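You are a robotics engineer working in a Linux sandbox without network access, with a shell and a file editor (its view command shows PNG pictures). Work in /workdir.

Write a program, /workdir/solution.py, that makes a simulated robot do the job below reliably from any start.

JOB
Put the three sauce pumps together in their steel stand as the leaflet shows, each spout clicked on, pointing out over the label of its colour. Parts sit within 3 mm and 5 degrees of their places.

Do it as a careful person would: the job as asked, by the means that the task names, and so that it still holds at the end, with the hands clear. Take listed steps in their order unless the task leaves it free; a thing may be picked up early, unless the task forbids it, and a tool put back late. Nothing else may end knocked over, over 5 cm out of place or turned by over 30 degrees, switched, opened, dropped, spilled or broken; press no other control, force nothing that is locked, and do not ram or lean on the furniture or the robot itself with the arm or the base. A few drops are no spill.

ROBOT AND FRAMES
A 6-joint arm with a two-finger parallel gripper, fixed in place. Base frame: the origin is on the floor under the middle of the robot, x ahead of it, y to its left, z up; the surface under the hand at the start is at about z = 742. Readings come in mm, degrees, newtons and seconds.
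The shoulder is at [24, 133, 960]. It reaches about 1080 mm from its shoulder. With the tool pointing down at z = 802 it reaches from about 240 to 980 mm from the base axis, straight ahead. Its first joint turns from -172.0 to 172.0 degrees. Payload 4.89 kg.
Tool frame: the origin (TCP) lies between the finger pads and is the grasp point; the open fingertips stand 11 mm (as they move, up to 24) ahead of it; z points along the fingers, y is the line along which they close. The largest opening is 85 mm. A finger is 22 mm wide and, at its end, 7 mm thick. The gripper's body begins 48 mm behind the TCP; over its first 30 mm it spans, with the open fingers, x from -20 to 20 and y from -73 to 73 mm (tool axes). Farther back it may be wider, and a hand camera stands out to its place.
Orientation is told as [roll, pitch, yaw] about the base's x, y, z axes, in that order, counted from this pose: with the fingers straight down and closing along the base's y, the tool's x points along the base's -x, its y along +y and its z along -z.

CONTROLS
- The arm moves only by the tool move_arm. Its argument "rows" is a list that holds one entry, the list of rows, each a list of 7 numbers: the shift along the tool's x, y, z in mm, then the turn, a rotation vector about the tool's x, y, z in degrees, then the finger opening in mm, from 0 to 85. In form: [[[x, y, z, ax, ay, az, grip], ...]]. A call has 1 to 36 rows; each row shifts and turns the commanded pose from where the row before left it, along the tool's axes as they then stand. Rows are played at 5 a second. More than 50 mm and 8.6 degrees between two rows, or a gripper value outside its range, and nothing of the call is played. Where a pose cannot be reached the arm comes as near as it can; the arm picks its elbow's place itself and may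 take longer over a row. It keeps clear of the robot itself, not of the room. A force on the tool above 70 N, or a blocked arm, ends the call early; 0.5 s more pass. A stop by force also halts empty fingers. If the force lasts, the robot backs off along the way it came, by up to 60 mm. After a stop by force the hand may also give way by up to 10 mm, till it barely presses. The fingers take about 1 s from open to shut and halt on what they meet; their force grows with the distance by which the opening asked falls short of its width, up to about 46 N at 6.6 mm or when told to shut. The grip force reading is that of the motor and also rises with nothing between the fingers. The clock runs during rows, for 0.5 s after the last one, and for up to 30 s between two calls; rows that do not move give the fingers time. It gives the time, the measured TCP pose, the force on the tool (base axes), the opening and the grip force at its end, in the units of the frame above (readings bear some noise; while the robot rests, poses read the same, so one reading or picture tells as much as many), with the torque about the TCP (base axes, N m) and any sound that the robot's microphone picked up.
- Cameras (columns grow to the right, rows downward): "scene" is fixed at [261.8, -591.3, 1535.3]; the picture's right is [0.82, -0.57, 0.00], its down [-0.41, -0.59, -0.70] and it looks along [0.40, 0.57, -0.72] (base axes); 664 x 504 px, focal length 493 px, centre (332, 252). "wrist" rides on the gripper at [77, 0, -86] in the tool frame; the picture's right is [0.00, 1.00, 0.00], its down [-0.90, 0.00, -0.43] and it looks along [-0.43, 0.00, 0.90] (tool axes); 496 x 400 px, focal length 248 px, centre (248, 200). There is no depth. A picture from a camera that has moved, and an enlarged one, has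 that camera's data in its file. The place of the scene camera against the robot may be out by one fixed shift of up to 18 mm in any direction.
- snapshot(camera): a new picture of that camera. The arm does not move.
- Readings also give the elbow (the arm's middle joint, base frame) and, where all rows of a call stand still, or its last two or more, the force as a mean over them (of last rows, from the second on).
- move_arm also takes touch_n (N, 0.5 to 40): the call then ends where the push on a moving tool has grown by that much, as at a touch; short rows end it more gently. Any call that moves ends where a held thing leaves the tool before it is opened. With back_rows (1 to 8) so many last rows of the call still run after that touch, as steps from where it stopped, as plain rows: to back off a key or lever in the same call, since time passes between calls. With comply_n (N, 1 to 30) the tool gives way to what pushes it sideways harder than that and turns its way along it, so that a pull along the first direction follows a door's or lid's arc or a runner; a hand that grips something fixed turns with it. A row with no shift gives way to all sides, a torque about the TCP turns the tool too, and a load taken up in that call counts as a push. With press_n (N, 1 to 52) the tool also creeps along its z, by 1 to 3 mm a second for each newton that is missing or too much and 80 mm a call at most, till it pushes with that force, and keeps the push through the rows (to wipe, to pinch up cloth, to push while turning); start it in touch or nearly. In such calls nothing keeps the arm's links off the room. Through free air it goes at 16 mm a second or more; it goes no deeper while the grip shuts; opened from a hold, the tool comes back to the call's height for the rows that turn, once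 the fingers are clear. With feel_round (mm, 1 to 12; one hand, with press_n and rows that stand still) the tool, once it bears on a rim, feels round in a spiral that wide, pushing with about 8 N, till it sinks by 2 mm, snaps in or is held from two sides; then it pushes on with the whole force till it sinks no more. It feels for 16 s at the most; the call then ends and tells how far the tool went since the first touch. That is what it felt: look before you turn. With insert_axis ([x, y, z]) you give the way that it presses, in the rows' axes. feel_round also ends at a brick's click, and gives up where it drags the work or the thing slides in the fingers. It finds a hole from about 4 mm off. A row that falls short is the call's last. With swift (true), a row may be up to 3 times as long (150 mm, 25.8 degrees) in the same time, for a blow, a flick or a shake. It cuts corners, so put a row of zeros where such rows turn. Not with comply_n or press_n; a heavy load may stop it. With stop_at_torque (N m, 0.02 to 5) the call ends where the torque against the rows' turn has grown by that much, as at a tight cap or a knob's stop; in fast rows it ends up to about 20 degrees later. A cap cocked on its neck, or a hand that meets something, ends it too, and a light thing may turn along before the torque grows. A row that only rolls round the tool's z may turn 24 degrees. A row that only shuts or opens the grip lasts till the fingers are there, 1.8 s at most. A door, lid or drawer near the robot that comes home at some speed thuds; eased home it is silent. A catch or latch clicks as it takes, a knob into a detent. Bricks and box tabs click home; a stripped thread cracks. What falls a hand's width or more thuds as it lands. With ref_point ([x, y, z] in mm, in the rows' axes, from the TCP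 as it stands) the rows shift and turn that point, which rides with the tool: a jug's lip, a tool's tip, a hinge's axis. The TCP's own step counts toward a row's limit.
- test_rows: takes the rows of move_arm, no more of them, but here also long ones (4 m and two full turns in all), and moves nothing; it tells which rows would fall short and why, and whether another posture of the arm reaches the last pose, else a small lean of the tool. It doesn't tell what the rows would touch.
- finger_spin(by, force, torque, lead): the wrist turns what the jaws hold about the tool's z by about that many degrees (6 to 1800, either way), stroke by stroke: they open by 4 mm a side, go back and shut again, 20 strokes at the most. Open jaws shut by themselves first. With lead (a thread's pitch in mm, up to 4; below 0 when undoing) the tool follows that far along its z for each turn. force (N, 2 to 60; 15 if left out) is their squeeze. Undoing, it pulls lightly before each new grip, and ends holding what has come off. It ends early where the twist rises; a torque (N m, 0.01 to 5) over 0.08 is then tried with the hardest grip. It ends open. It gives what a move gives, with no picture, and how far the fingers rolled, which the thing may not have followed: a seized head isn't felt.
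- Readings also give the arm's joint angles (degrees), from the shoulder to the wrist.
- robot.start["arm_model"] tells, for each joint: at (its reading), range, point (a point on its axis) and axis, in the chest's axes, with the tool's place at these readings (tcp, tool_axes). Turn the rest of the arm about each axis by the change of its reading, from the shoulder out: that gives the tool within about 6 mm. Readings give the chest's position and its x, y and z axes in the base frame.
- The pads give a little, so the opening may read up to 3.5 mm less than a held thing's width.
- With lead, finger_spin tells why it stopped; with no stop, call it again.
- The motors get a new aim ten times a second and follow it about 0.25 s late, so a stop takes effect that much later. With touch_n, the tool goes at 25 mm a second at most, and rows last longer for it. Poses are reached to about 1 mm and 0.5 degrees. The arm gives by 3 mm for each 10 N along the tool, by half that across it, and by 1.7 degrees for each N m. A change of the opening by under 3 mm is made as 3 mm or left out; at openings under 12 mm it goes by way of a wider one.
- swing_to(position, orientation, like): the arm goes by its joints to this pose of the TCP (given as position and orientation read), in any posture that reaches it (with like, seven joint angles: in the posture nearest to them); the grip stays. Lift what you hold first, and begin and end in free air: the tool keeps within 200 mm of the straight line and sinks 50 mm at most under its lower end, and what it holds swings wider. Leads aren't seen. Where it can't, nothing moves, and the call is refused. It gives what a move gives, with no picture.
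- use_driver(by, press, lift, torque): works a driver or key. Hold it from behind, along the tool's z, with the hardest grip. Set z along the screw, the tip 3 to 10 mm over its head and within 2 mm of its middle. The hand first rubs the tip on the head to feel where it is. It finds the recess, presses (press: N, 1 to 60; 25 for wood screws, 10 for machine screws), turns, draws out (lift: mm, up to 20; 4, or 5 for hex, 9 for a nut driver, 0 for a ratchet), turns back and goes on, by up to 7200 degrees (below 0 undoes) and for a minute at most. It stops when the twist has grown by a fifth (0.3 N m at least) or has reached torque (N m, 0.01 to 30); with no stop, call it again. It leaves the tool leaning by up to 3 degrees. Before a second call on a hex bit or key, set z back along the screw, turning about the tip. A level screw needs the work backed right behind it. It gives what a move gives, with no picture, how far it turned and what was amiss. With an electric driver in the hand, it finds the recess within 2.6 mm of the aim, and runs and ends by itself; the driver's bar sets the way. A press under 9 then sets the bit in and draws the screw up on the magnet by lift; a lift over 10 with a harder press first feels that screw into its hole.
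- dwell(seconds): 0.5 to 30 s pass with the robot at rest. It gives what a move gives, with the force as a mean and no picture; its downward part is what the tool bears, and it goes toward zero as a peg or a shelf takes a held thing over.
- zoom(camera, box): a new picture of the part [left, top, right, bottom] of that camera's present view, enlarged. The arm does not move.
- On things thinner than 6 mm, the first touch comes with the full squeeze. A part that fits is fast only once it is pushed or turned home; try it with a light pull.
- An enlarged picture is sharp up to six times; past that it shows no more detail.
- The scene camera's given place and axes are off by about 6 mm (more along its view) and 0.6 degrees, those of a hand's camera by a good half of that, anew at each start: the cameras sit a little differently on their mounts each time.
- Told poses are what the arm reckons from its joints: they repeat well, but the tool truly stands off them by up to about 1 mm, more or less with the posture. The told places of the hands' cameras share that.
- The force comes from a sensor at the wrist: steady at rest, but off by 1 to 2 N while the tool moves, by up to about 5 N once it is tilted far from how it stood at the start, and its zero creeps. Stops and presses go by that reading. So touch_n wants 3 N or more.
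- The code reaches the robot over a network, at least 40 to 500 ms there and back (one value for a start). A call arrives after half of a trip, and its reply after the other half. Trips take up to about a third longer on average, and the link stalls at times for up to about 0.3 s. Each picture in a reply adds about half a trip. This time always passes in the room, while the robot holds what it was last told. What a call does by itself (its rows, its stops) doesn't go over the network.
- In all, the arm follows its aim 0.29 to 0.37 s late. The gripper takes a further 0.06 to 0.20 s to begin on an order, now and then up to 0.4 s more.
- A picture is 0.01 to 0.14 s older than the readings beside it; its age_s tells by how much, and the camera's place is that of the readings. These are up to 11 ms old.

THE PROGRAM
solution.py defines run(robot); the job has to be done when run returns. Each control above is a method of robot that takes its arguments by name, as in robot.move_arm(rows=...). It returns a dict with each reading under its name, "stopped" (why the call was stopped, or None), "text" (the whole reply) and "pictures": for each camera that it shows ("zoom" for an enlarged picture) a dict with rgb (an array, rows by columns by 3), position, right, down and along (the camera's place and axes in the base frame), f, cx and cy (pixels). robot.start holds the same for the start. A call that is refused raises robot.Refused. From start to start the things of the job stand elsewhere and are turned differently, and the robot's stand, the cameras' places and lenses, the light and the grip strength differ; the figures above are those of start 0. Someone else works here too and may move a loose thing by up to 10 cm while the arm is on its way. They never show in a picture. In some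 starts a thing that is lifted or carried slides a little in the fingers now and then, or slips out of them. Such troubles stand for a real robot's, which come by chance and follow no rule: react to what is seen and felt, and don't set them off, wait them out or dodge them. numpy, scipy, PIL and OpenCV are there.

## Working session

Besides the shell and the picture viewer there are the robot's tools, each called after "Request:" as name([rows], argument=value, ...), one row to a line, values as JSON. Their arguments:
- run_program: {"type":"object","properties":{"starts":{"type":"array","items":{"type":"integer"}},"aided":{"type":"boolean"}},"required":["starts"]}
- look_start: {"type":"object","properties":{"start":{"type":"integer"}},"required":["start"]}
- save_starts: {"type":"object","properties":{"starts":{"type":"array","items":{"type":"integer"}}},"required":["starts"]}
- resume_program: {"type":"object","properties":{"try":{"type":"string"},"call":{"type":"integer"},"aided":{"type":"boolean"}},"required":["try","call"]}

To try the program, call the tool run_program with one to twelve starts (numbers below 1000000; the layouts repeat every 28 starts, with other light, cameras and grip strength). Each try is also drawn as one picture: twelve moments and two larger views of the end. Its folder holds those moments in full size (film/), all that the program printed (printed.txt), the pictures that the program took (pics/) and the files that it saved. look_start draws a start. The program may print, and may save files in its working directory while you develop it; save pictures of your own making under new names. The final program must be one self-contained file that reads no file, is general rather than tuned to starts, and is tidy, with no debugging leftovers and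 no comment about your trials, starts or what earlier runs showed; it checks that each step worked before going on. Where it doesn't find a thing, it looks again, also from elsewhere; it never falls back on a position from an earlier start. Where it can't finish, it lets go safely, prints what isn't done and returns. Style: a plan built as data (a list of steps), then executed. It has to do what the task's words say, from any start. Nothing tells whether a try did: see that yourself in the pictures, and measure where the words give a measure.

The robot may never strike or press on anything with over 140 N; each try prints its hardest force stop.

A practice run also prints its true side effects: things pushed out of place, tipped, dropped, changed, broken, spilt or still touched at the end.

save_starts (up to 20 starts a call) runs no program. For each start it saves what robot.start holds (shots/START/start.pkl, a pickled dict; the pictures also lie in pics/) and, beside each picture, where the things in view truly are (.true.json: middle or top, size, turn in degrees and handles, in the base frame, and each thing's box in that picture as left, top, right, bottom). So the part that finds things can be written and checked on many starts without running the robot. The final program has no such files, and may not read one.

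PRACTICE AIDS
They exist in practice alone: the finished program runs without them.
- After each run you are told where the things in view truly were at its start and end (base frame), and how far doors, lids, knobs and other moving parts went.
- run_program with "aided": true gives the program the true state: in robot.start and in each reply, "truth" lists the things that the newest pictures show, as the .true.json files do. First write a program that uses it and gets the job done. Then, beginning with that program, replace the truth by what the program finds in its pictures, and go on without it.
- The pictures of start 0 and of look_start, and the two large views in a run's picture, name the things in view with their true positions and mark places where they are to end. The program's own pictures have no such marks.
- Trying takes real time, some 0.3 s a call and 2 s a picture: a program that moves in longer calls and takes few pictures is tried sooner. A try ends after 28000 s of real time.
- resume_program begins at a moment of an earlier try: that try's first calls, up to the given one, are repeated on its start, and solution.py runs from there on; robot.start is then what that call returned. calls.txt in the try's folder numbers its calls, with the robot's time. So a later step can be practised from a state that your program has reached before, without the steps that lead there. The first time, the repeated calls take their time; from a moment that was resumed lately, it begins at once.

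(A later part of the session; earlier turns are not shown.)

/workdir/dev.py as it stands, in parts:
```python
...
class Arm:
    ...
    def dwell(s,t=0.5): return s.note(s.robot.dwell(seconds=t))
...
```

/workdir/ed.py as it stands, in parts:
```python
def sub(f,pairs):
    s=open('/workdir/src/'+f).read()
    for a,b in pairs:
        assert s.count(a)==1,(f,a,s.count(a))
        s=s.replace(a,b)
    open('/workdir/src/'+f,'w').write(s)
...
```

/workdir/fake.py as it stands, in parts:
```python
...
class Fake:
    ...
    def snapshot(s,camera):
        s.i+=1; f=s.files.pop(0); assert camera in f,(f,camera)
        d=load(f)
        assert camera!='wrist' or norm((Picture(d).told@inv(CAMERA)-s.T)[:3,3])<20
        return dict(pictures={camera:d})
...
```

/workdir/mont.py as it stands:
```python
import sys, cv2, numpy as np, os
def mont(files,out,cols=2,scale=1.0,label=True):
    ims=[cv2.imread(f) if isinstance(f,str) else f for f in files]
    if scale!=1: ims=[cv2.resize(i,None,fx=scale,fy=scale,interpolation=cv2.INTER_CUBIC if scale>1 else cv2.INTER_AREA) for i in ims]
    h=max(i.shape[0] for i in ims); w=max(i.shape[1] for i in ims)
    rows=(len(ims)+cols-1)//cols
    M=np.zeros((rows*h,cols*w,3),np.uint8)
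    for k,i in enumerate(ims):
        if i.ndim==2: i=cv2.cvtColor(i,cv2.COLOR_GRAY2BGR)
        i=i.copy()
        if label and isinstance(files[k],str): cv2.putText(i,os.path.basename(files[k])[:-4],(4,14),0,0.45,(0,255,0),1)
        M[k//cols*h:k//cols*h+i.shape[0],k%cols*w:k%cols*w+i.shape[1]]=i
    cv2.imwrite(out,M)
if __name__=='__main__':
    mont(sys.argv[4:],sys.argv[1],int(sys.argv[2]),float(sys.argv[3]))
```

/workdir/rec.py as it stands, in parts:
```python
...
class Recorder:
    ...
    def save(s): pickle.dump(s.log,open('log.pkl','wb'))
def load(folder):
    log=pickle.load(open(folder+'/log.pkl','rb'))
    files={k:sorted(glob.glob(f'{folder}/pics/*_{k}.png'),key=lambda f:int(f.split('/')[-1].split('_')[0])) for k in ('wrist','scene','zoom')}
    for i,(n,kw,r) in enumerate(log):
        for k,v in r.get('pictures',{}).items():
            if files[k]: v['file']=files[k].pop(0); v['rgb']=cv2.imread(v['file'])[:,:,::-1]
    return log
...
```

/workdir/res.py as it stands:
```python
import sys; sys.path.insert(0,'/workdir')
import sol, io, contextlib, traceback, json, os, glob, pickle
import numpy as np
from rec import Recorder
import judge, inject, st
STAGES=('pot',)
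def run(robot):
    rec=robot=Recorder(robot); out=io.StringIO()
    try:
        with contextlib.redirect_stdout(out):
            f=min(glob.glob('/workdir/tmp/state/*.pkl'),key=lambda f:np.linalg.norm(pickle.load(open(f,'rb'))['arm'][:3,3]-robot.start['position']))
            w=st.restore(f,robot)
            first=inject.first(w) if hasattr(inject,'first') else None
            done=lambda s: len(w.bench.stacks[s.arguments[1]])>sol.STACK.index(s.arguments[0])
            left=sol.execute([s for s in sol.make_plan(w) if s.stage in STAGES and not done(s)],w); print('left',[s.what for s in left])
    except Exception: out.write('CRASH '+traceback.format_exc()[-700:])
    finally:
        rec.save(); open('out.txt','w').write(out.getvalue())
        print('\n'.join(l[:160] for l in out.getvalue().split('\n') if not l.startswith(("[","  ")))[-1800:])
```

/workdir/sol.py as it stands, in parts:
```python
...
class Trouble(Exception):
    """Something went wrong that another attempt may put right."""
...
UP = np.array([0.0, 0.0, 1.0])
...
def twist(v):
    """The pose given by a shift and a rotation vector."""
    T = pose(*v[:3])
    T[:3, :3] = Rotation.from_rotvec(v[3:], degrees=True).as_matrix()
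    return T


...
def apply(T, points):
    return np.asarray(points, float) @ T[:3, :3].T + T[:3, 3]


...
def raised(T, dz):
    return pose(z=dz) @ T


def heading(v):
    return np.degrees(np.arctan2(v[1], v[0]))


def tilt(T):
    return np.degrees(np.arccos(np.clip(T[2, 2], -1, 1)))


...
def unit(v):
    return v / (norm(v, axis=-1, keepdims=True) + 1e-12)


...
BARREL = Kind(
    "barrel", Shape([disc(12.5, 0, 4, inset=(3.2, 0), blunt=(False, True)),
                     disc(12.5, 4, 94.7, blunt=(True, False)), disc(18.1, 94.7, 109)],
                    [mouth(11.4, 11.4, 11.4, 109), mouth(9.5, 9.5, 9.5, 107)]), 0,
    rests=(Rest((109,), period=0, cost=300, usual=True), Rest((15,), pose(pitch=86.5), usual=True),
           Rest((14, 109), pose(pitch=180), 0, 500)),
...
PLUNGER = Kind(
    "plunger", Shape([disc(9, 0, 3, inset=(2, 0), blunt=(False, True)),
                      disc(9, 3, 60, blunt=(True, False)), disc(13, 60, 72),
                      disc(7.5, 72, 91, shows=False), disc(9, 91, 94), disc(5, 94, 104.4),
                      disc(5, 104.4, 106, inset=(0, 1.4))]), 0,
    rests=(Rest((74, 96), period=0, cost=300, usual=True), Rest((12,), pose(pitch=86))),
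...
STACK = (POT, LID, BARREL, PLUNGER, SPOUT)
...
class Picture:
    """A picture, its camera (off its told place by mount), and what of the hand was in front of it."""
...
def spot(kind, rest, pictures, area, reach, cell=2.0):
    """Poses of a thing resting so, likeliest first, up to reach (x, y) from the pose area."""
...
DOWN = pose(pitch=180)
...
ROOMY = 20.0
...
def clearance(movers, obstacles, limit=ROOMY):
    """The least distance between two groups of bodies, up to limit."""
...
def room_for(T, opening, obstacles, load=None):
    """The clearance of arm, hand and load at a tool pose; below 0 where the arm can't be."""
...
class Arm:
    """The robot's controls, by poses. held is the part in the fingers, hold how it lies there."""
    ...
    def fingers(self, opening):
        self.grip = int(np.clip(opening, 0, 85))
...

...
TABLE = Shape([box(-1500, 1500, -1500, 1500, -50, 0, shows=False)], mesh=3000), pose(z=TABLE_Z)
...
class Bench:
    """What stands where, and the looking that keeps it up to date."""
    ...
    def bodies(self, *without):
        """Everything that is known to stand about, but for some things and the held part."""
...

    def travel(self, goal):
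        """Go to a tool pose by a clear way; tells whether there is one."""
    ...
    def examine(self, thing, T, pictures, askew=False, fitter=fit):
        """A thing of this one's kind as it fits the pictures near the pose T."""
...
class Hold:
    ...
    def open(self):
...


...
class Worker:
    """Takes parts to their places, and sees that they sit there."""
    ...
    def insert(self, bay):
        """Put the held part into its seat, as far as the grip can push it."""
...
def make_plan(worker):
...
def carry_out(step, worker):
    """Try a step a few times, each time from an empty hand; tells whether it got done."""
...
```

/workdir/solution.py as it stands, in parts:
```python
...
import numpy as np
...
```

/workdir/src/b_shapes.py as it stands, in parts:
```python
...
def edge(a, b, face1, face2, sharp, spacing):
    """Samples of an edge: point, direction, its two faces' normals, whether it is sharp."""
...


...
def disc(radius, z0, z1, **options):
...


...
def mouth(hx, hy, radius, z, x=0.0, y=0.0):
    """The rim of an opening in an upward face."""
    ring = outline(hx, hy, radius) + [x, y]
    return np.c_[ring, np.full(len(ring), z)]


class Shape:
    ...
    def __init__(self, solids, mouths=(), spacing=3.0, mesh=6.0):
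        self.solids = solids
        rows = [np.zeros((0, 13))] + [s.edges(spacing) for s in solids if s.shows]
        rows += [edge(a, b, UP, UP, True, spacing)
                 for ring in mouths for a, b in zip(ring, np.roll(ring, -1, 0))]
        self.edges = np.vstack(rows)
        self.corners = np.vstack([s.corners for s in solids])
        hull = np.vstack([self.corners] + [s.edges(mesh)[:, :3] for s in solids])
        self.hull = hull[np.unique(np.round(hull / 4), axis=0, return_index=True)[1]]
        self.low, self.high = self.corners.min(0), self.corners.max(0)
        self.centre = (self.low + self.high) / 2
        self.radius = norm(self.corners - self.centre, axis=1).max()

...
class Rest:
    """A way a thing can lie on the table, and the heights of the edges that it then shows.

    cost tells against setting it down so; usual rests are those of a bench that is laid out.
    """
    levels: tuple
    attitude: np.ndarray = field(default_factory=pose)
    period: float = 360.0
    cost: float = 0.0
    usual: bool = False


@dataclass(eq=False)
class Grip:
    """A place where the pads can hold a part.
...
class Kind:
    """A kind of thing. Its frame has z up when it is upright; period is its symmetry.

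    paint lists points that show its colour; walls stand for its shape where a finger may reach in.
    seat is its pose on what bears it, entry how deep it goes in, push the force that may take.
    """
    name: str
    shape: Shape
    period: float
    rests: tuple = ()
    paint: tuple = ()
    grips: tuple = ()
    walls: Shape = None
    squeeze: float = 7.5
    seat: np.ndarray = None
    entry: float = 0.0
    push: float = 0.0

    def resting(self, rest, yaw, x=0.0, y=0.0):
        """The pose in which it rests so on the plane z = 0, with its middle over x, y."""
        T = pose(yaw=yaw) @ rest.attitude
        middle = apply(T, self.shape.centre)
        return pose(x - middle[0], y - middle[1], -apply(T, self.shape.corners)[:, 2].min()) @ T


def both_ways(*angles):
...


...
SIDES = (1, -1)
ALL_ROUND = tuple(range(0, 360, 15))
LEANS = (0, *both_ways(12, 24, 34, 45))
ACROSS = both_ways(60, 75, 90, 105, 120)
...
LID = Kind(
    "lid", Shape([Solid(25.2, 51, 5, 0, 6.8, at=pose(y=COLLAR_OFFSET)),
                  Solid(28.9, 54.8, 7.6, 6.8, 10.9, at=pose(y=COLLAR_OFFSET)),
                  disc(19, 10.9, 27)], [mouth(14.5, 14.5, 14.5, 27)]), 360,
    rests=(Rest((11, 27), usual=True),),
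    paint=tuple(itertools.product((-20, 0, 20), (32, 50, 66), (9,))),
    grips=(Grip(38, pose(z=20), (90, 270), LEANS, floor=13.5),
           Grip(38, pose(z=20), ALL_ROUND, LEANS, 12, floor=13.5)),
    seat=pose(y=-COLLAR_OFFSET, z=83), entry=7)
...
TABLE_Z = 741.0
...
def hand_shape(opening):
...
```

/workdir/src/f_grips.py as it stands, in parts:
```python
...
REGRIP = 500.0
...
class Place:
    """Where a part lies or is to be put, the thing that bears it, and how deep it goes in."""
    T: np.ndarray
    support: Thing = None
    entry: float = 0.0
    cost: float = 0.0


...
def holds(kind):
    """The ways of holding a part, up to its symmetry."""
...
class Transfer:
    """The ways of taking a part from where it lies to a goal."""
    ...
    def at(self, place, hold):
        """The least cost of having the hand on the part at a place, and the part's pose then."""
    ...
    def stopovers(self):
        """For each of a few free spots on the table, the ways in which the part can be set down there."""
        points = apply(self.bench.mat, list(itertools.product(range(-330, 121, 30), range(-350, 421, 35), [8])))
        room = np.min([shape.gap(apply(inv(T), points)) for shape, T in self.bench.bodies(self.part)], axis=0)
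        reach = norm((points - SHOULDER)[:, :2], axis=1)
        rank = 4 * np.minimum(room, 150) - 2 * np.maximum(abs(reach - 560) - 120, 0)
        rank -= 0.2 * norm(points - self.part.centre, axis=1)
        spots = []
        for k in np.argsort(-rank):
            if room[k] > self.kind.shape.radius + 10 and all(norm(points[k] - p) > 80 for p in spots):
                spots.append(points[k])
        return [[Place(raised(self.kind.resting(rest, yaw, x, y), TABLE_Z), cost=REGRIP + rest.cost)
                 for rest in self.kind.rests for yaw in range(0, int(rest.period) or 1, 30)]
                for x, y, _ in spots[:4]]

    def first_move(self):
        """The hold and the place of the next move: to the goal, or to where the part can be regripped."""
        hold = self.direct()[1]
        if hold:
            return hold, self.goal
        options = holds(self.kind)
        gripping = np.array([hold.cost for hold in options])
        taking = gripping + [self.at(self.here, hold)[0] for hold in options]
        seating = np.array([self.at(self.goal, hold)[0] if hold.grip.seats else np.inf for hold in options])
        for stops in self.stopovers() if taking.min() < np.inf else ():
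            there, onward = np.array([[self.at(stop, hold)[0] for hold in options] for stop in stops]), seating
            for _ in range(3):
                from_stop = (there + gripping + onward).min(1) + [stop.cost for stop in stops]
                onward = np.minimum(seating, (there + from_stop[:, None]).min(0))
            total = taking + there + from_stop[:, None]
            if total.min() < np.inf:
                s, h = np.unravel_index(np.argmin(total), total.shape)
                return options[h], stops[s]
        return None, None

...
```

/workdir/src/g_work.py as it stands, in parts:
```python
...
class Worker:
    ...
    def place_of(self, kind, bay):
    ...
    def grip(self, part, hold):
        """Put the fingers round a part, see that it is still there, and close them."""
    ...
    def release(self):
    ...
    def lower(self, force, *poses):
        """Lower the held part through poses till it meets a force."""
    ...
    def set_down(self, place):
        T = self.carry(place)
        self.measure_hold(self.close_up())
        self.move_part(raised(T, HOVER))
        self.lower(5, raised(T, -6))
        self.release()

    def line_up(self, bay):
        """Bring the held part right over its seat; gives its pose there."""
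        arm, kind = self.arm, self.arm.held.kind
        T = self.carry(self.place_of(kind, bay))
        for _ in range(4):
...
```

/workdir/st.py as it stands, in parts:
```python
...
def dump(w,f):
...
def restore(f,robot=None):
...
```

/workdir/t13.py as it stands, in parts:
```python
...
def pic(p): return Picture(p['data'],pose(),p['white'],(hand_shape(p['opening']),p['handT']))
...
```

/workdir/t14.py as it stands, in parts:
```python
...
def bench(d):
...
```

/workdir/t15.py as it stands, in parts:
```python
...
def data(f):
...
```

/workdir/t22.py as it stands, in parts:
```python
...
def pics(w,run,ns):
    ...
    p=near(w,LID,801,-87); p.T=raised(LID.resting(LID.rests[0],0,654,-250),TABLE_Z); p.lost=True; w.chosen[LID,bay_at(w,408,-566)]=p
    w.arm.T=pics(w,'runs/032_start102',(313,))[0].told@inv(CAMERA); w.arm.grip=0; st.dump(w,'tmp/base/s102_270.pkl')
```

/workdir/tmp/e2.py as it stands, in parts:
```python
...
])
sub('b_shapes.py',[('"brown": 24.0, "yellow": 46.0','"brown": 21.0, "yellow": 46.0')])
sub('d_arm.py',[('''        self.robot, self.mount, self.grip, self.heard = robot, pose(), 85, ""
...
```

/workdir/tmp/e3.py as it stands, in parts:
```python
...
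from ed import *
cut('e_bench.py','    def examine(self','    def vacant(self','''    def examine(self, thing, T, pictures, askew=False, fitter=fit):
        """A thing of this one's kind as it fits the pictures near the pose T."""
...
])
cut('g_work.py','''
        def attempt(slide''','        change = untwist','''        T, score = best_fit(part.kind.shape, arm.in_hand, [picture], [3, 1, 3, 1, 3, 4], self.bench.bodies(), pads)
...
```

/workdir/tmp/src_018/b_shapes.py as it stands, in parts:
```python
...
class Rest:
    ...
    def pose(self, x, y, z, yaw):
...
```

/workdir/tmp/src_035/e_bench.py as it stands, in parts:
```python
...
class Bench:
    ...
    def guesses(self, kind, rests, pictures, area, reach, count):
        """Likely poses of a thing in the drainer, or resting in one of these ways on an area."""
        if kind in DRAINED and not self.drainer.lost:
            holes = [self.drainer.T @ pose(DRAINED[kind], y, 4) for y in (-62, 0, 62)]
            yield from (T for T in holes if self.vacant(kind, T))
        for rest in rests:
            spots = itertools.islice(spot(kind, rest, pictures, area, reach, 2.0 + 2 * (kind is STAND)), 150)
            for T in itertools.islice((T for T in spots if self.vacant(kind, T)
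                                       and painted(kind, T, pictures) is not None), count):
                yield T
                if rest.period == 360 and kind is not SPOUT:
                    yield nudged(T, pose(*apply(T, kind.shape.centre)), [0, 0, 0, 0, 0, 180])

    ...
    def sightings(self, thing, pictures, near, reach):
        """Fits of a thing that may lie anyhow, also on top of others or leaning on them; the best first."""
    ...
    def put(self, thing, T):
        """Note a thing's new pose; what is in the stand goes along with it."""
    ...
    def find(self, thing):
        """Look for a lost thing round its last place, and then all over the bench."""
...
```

Request:
resume_program(try="032_start100", call=77, aided=true)

```text
start 100: the program ran to its end; ended at 787 s after 150 calls; force stops 0; side effects: none; picture: runs/036_start100/film.png
truly, at the start (base frame, mm): sauce pump stand middle [610.0, 1.0, 766.0], turned -178.0 degrees; sauce pot middle [810.0, 18.0, 786.0], turned 6.0 degrees; pump lid middle [592.0, 169.0, 755.0], turned -85.0 degrees; pump barrel middle [683.0, -121.0, 796.0], turned -164.0 degrees; pump plunger middle [700.0, -321.0, 798.0], turned -98.0 degrees; sauce pot middle [877.0, 252.0, 786.0], turned 3.0 degrees; pump lid middle [751.0, 261.0, 755.0], turned -70.0 degrees; pump barrel middle [470.0, -134.0, 794.0], turned -118.0 degrees; pump plunger middle [762.0, -329.0, 798.0], turned -98.0 degrees; sauce pot middle [741.0, 394.0, 786.0], turned 64.0 degrees; pump lid middle [499.0, 370.0, 753.0], turned 161.0 degrees; pump barrel middle [901.0, -353.0, 794.0], turned -83.0 degrees; pump plunger middle [823.0, -337.0, 798.0], turned -98.0 degrees; red spout middle [593.0, -280.0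, 755.0], turned -100.0 degrees; yellow spout middle [486.0, -253.0, 754.0], turned -71.0 degrees; brown spout middle [795.0, -109.0, 755.0], turned 180.0 degrees
truly, at the end (base frame, mm): sauce pump stand middle [610.0, 1.0, 766.0], turned -178.0 degrees; sauce pot middle [524.0, -3.0, 793.0], turned -178.0 degrees; pump lid middle [592.0, 169.0, 755.0], turned -85.0 degrees; pump barrel middle [683.0, -121.0, 796.0], turned -164.0 degrees; pump plunger middle [700.0, -321.0, 798.0], turned -98.0 degrees; sauce pot middle [609.0, 1.0, 794.0], turned 2.0 degrees; pump barrel middle [470.0, -134.0, 794.0], turned -118.0 degrees; pump plunger middle [762.0, -329.0, 798.0], turned -98.0 degrees; sauce pot middle [694.0, 5.0, 794.0], turned 2.0 degrees; pump lid middle [499.0, 370.0, 753.0], turned 161.0 degrees; pump barrel middle [901.0, -353.0, 794.0], turned -83.0 degrees; pump plunger middle [823.0, -337.0, 798.0], turned -98.0 degrees; red spout middle [593.0, -280.0, 755.0], turned -100.0 degrees; yellow spout middle [486.0, -253.0, 754.0], turned -71.0 degrees; brown spout middle [795.0, -109.0, 755.0], turned 180.0 degrees; pump drainer middle [766.0, -298.0, 756.0], turned -98.0 degrees
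DRAGGED -1.7 [970. 283. 768.] 97 [-1.8 -0.9  6.6] None
SEARCH pot [972. 282. 766.] 0.65 [971. 282. 768.] 88 0.64 False 91
DRAGGED -1.9 [991. 262. 768.] 121 [1.5 0.7 7.9] None
SEARCH pot [983. 260. 768.] 0.62 [984. 260. 768.] 88 0.65 False 120
MOVED pot 0.02
SEARCH pot [599. 198. 817.] 0.45 [601. 250. 768.] 88 0.34 False 180
SEARCH pot [680. 419. 889.] 0.26 [706. 443. 794.] 91 0.34 False -90
SEARCH pot [660. 410. 840.] 0.24 [622. 370. 786.] 180 0.29 False 89
SEARCH pot [643. 200. 797.] 0.33 [608. 153. 779.] 89 0.33 True 94
SEARCH pot [660. 410. 840.] 0.25 [622. 370. 786.] 180 0.3 False 86
SEARCH pot [540.  -2. 810.] 0.62 [539.  -4. 797.] 92 0.38 True 2
SEARCH pot [810.  18. 786.] 0.49 [811.  19. 786.] 1 0.71 False -27
SLID pot 0.72 [-0.5  0.8 -6.2 -0.5 -0.4  0.9]
left []
```

```bash
cd /workdir; grep -v "^   \(round\|support\|centre\|lower\)" runs/036_start100/out.txt | cut -c1-130 | head -30
```

```text
DRAGGED -1.7 [970. 283. 768.] 97 [-1.8 -0.9  6.6] None
SEARCH pot [972. 282. 766.] 0.65 [971. 282. 768.] 88 0.64 False 91
DRAGGED -1.9 [991. 262. 768.] 121 [1.5 0.7 7.9] None
SEARCH pot [983. 260. 768.] 0.62 [984. 260. 768.] 88 0.65 False 120
   look pot 0.58 [ 0.   1.   0.7 -0.   0.  -0.3]
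   pot [983. 260. 768.] lean 43
   hand 0.7 [-1.5  1.1  2.7  0.2  0.7  0.5]
   hand 0.7 [-0.3 -0.4  0.3 -0.1  0.9 -0.4]
   sits pot 0.73 [2.1 0.  0.3] [-0.4 -0.5 -1. ]
   sits pot 0.67 [0.  0.4 0.3] [-0.3 -1.  -0.4]
   look pot 0.02 [-0.2  0.9  0.   0.  -0.  -1.6]
MOVED pot 0.02
SEARCH pot [599. 198. 817.] 0.45 [601. 250. 768.] 88 0.34 False 180
SEARCH pot [680. 419. 889.] 0.26 [706. 443. 794.] 91 0.34 False -90
SEARCH pot [660. 410. 840.] 0.24 [622. 370. 786.] 180 0.29 False 89
SEARCH pot [643. 200. 797.] 0.33 [608. 153. 779.] 89 0.33 True 94
SEARCH pot [660. 410. 840.] 0.25 [622. 370. 786.] 180 0.3 False 86
SEARCH pot [540.  -2. 810.] 0.62 [539.  -4. 797.] 92 0.38 True 2
SEARCH pot [810.  18. 786.] 0.49 [811.  19. 786.] 1 0.71 False -27
   look pot 0.8 [-0.4  0.5  0.1 -0.2  0.2 -0.2]
   pot [811.  18. 786.] lean 1
SLID pot 0.72 [-0.5  0.8 -6.2 -0.5 -0.4  0.9]
   hand 0.74 [ 0.  -0.  -0.1  0.3 -0.2 -0.6]
   sits pot 0.83 [-0.7  0.8  0.8] [ 0.3 -0.  -0.5]
left []
```

```bash
cd /workdir; python - <<'E'
from ed import *
sub('b_shapes.py',[
('''    """The rim of an opening in an upward face."""''','''    """The rim of an opening in an upward face, or in the underside (z = 0)."""'''),
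('''        rows += [edge(a, b, UP, UP, True, spacing)
                 for ring''','''        rows += [edge(a, b, *[UP if a[2] else -UP] * 2, True, spacing)
                 for ring'''),
('''    cost tells against setting it down so; usual rests are those of a bench that is laid out.
    """''','''    cost tells against setting it down so; usual rests are those of a bench that is laid out.
    Where tips is set, it stands on an edge and tips upright when it is let go.
    """'''),
('''    usual: bool = False
''','''    usual: bool = False
    tips: bool = False
'''),
('''disc(19, 10.9, 27)], [mouth(14.5, 14.5, 14.5, 27)]), 360,
    rests=(Rest((11, 27), usual=True),),''','''disc(19, 10.9, 27)], [mouth(14.5, 14.5, 14.5, z) for z in (0, 27)]), 360,
    rests=(Rest((11, 27), usual=True), Rest((8, 17, 26, 35), pose(roll=195.5), cost=500),
           *(Rest((8, 30, 52), pose(pitch=121.6 * side), cost=np.inf) for side in SIDES),
           *(Rest((), pose(roll=-angle), cost=10 * angle, tips=True) for angle in (35, 48, 60)),
           *(Rest((), pose(pitch=50 * side), cost=500, tips=True) for side in SIDES)),'''),
('''           Grip(38, pose(z=20), ALL_ROUND, LEANS, 12, floor=13.5)),''','''           Grip(38, pose(z=20), ALL_ROUND, LEANS, 12, floor=13.5),
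           Grip(58, pose(y=-5, z=9), (90, 270), both_ways(105, 115, 130, 150, 165), seats=False),
           Grip(11, pose(y=40, z=5.5, roll=90), (0, 180), ACROSS, depth=-8, seats=False)),'''),
])
sub('e_bench.py',[("        for rest in rests:\n","        for rest in (r for r in rests if not r.tips):\n")])
sub('f_grips.py',[
('''    """Where a part lies or is to be put, the thing that bears it, and how deep it goes in."""''',
 '''    """Where a part lies or is to be put, the thing that bears it, how deep it goes in, and whether it tips there."""'''),
('''    entry: float = 0.0
    cost: float = 0.0
''','''    entry: float = 0.0
    cost: float = 0.0
    tips: bool = False
'''),
('''        return [[Place(raised(self.kind.resting(rest, yaw, x, y), TABLE_Z), cost=REGRIP + rest.cost)
                 for rest in self.kind.rests for yaw in range(0, int(rest.period) or 1, 30)]''',
'''        return [[Place(raised(self.kind.resting(rest, yaw, x, y), TABLE_Z), cost=REGRIP + rest.cost, tips=rest.tips)
                 for rest in self.kind.rests if rest.cost < np.inf for yaw in range(0, int(rest.period) or 1, 30)]'''),
('''            there, onward = np.array([[self.at(stop, hold)[0] for hold in options] for stop in stops]), seating
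            for _ in range(3):
                from_stop = (there + gripping + onward).min(1) + [stop.cost for stop in stops]
''','''            there = np.array([[np.inf if stop.tips and hold.grip.seats else self.at(stop, hold)[0]
                               for hold in options] for stop in stops])
            onward, tips = seating, [stop.tips for stop in stops]
            for _ in range(3):
                from_stop = np.where(tips, REGRIP, (there + gripping + onward).min(1)) + [stop.cost for stop in stops]
'''),
])
sub('g_work.py',[('''        self.lower(5, raised(T, -6))
        self.release()
''','''        self.lower(5, raised(T, -6))
        part = self.arm.held
        self.release()
        if place.tips:
            part.lost = True
            self.bench.find(part)
''')])
E
sh build.sh; cat > t24.py <<'E'
import time
from t22 import *
from mont import mont
from t14 import draw
w=st.restore('tmp/base/s102_270.pkl'); b=w.bench; p=[t for (k,bay),t in w.chosen.items() if t.lost][0]; bay=[bay for (k,bay),t in w.chosen.items() if t.lost][0]
for ns in ((302,304,306),(309,311,313)):
    P=pics(w,'runs/032_start102',ns)
    for q in P: q.hand=(hand_shape(0),q.hand[1])
    t=time.time(); r=b.sightings(p,P,p.centre,220 if ns[0]==302 else 40); print(time.time()-t,[(np.round(s.centre),round(tilt(s.T)),round(s.score,2),s.askew) for s in r[:6]])
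b.put(p,r[0].T); t=time.time(); hold,place=Transfer(b,p,w.place_of(LID,bay)).first_move(); print(time.time()-t,len(holds(LID)),hold.grip.width,tilt(p.T@inv(hold.H)@DOWN),tilt(place.T),tilt(place.T@inv(hold.H)@DOWN),place.T[:3,3])
for rest in LID.rests[1:4]:
  for yaw in range(0,360,90):
    p.T=raised(LID.resting(rest,yaw,654,-250),TABLE_Z); t=time.time(); hold,place=Transfer(b,p,w.place_of(LID,bay)).first_move()
    print(round(tilt(p.T)),yaw,round(time.time()-t),hold and np.round([hold.grip.width,tilt(p.T@inv(hold.H)@DOWN),tilt(place.T),tilt(place.T@inv(hold.H)@DOWN)]),flush=True)
E
python t24.py
```

```text
51.56417942047119 [(array([ 654., -249.,  754.]), 162, np.float64(0.57), True), (array([ 654., -249.,  754.]), 162, np.float64(0.57), True), (array([ 656., -249.,  756.]), 166, np.float64(0.53), True), (array([ 655., -249.,  753.]), 164, np.float64(0.47), False), (array([ 654., -248.,  759.]), 173, np.float64(0.49), True), (array([ 655., -249.,  759.]), 161, np.float64(0.43), True)]
28.606654167175293 [(array([ 656., -250.,  753.]), 165, np.float64(0.61), False), (array([ 655., -249.,  754.]), 164, np.float64(0.63), True), (array([ 655., -249.,  754.]), 164, np.float64(0.63), True), (array([ 655., -249.,  755.]), 165, np.float64(0.6), True), (array([ 655., -250.,  759.]), 174, np.float64(0.49), True), (array([ 655., -250.,  759.]), 173, np.float64(0.48), True)]
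13.93562626838684 270 58 34.67061633623037 59.99999999999999 70.00000000000003 [705.  -78.2 804.4]
165 0 13 [58. 50. 48. 67.]
165 90 12 [58. 50. 48. 67.]
165 180 12 [58. 49. 48. 67.]
165 270 11 [58. 34. 60. 70.]
122 0 12 [11. 32. 50. 40.]
122 90 12 [11. 32. 50. 40.]
122 180 11 [11. 32. 50. 40.]
122 270 11 [11. 32. 50. 40.]
122 0 11 [11. 32. 50. 40.]
122 90 11 [11. 32. 50. 40.]
122 180 10 [11. 32. 50. 40.]
122 270 12 [11. 32. 50. 40.]
```

```bash
cd /workdir; sed -i "s/^STAGES=.*/STAGES=('lid',)/" res.py; cp res.py solution.py
```

```text
(no output)
```

Request:
resume_program(try="032_start102", call=270, aided=true)

```text
start 102: the program ran to its end; ended at 1023 s after 54 calls; force stops 0; side effects: none; picture: runs/037_start102/film.png
truly, at the start (base frame, mm): sauce pump stand middle [465.0, -501.0, 766.0], turned -132.0 degrees; sauce pot middle [644.0, -505.0, 786.0], turned 141.0 degrees; pump lid middle [566.0, -287.0, 755.0], turned 71.0 degrees; pump barrel middle [559.0, -598.0, 796.0], turned 41.0 degrees; pump plunger middle [284.0, -727.0, 798.0], turned -130.0 degrees; sauce pot middle [753.0, -387.0, 786.0], turned -153.0 degrees; pump lid middle [675.0, -222.0, 755.0], turned -152.0 degrees; pump barrel middle [511.0, -644.0, 796.0], turned -49.0 degrees; pump plunger middle [332.0, -767.0, 798.0], turned -130.0 degrees; sauce pot middle [900.0, -217.0, 786.0], turned 53.0 degrees; pump lid middle [801.0, -87.0, 754.0], turned 169.0 degrees; pump barrel middle [363.0, -360.0, 794.0], turned 91.0 degrees; pump plunger middle [379.0, -807.0, 798.0], turned -130.0 degrees; red spout middle [231.0, -567.0, 756.0], turned 41.0 degrees; yellow spout middle [213.0, -659.0, 755.0], turned 57.0 degrees; brown spout middle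 [262.0, -478.0, 754.0], turned -94.0 degrees
truly, at the end (base frame, mm): sauce pump stand middle [464.0, -500.0, 766.0], turned -132.0 degrees; sauce pot middle [407.0, -565.0, 794.0], turned 48.0 degrees; pump lid middle [407.0, -565.0, 846.0], turned -132.0 degrees; pump barrel middle [559.0, -598.0, 796.0], turned 41.0 degrees; pump plunger middle [284.0, -727.0, 798.0], turned -130.0 degrees; sauce pot middle [464.0, -500.0, 794.0], turned -132.0 degrees; pump lid middle [521.0, -436.0, 846.0], turned -131.0 degrees; pump barrel middle [511.0, -644.0, 796.0], turned -49.0 degrees; pump plunger middle [332.0, -767.0, 798.0], turned -130.0 degrees; sauce pot middle [521.0, -435.0, 794.0], turned 49.0 degrees; pump lid middle [464.0, -500.0, 846.0], turned -132.0 degrees; pump barrel middle [363.0, -360.0, 794.0], turned 91.0 degrees; pump plunger middle [379.0, -807.0, 798.0], turned -130.0 degrees; red spout middle [231.0, -567.0, 756.0], turned 41.0 degrees; yellow spout middle [213.0, -659.0, 755.0], turned 57.0 degrees; brown spout middle [262.0, -478.0, 754.0], turned -94.0 degrees
SEARCH lid [ 655. -250.  753.] 0.55 [ 656. -250.  753.] 165 0.62 False -2
STOPOVER lid 164 60
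SEARCH lid [674. -41. 754.] 0.74 [674. -42. 754.] 0 0.73 False 125
SLID lid 0.71 [-1.   0.1 -0.  -0.1  7.4  3.8]
left []
```

```bash
cd /workdir; cat > drops.py <<'E'
"""dev wrapper: lets parts fall on purpose to practise the recovery; logs search cases"""
import sys; sys.path.insert(0,'/workdir')
import sol, io, contextlib, traceback, pickle, time
from sol import *
from rec import Recorder
import st
CHANCE,NEAR,KINDS=0.7,0.65,STACK
def run(robot):
    rec=robot=Recorder(robot); out=io.StringIO(); rng=np.random.default_rng(int(abs(robot.start['pictures']['scene']['position'][0])*100)+int(time.time())%1000)
    oi=Picture.__init__
    def init(s,data,*a,**k): oi(s,data,*a,**k); s.jpg=cv2.imencode('.png',np.asarray(data['rgb']).astype('uint8'))[1]
    Picture.__init__=init
    op=Arm.picture
    def picture(s,*a):
        p=op(s,*a); p.opening=round(s.opening); return p
    Arm.picture=picture
    pack=lambda p: dict(data=dict(png=p.jpg,position=p.T[:3,3],right=p.T[:3,0],down=p.T[:3,1],along=p.T[:3,2],f=p.f,cx=p.middle[0]+.5,cy=p.middle[1]+.5),handT=p.hand[1],opening=p.opening,white=p.white)
    def truth(n=7): return list({(t['name'],tuple(np.round(np.array(t['centre'])/8))):t for _,_,r in rec.log[-n:] for t in r.get('truth') or []}.values())
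    S=[]
    def case(s,thing,pictures,near,reach,tag):
        S.append(dict(tag=tag,i=len(rec.log)-1,kind=thing.kind.name,colour=thing.colour,pics=[pack(p) for p in pictures],near=near,reach=reach,truth=truth(2*len(pictures)),mat=s.mat,fixed=[t for _,t in s.fixed],things=[(t.kind.name,t.colour,t.T,t.lost,t is thing) for t in s.things]))
    osi=Bench.sightings
    def sightings(s,thing,pictures,near,reach):
        case(s,thing,pictures,near,reach,'search'); return osi(s,thing,pictures,near,reach)
    Bench.sightings=sightings
    oc=Worker.carry; seen=set()
    def carry(w,place):
        arm,b=w.arm,w.bench; part=arm.held
        if part not in seen and place.support and part.kind in KINDS:
            seen.add(part)
            if rng.random()<CHANCE:
                for _ in range(40):
                    if rng.random()<NEAR:
                        c=[t for t in [b.stand,b.drainer,b.drainer,*b.loose] if not t.lost and t is not part and (t.kind is not BARREL or rng.random()<.3)]
                        t=min(rng.choice(c,3),key=lambda t:norm(t.centre-part.centre)); x=apply(t.T,t.kind.shape.hull[rng.integers(len(t.kind.shape.hull))]); x=x+unit((x-t.centre)*[1,1,0])*rng.uniform(0,45)
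                    else: x=part.centre+np.r_[rng.normal(0,50,2),0]
                    if clearance([(part.kind.shape,pose(*x[:2],TABLE_Z+60))],[t.body for s in b.stacks for t in s] or [TABLE])<15: continue
                    c=apply(arm.in_hand,part.kind.shape.centre); x[2]=TABLE_Z+rng.uniform(90,190)
                    T=pose(*x)@twist(np.r_[0,0,0,rng.normal(0,24,2),rng.normal(0,30)])@pose(*-c)@arm.T
                    if room_for(T,85,b.bodies(),(part.kind.shape,arm.hold.H))>ROOMY-1 and b.travel(T):
                        arm.held=None; arm.fingers(min(85,arm.opening+35)); robot.dwell(seconds=1.0)
                        part.T,part.lost=raised(part.kind.resting(part.kind.rests[0],0,*x[:2]+rng.normal(0,30,2)),TABLE_Z),True
                        robot.snapshot(camera='scene')
                        t=min((t for t in truth(3) if part.kind.name in t['name']),key=lambda t:norm((np.array(t['centre'])-x)[:2]),default=None)
                        print('DROP',len(rec.log)-1,part.name,t and (t['centre'],t['tilt'])); raise Trouble('slipped')
        return oc(w,place)
    Worker.carry=carry
    try:
        with contextlib.redirect_stdout(out):
            w=Worker(robot); dead=set()
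            for step in make_plan(w):
                bay=step.arguments[1] if step.arguments else None
                if bay in dead or step.stage=='check': continue
                def again(*a,f=step.action):
                    w.arm.robot.i=len(rec.log)-1; st.dump(w,'state_%03d.pkl'%(len(rec.log)-1)); f(*a)
                if bay is not None: step.action=again
                if not (carry_out(step,w)): print('DEAD',step.what,len(rec.log)-1); dead.add(bay)
    except Exception: out.write('CRASH '+traceback.format_exc()[-700:])
    finally:
        rec.save(); open('out.txt','w').write(out.getvalue()); pickle.dump(S,open('cases.pkl','wb'))
        print('\n'.join(l[:110] for l in out.getvalue().split('\n') if l.startswith(('DEAD','CRASH','  File'))), out.getvalue().count('DROP'),'drops')
E
cat > t25.py <<'E'
from t14 import *
S=pickle.load(open('tmp/s36.pkl','rb'))
d=S[2]; b,th=bench(d); P=[pic(p) for p in d['pics']]
print([t for t in d['truth'] if 'plunger' in t['name']][-1])
area,size=b.area(d['near'],220)
import itertools
for name,rest,h in [('flat',PLUNGER.rests[1],0),('flat14',PLUNGER.rests[1],14),('lean',Rest((8,17,26,35,44),pose(pitch=112)),0)]:
    t=time.time(); G=list(itertools.islice(spot(PLUNGER,rest,P,raised(area,h),size),30)); print(name,time.time()-t,[k for k,T in enumerate(G) if norm(apply(T,PLUNGER.shape.centre)[:2]-[951,-317])<25])
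    for T in G:
        if norm(apply(T,PLUNGER.shape.centre)[:2]-[951,-317])<25:
            n=b.examine(th,T,P,True); m=b.examine(th,n.T,P,True,best_fit); print('  ',apply(T,PLUNGER.shape.centre),round(heading(T[:,2])),n.centre,round(tilt(n.T)),round(n.score,2),m.centre,round(tilt(m.T)),round(m.score,2))
E
python t25.py
```

```text
{'name': 'pump plunger', 'centre': [951.0, -317.0, 765.0], 'size': [26.0, 26.0, 106.0], 'yaw': -80.0, 'tilt': 113, 'foot_top_z': [727.0, 802.0]}
flat 0.5141522884368896 []
flat14 0.4428825378417969 []
lean 2.176719903945923 [0]
   [ 951.5 -318.   764.9] -5 [ 951.7 -317.2  763.9] 113 0.68 [ 951.7 -317.2  763.9] 113 0.69
```

```bash
cd /workdir; python mont.py tmp/m.png 2 1.3 runs/032_start100/pics/003_wrist.png runs/032_start100/pics/021_wrist.png runs/032_start102/pics/021_wrist.png runs/031_start36/pics/284_wrist.png
```

```text
(no output)
```

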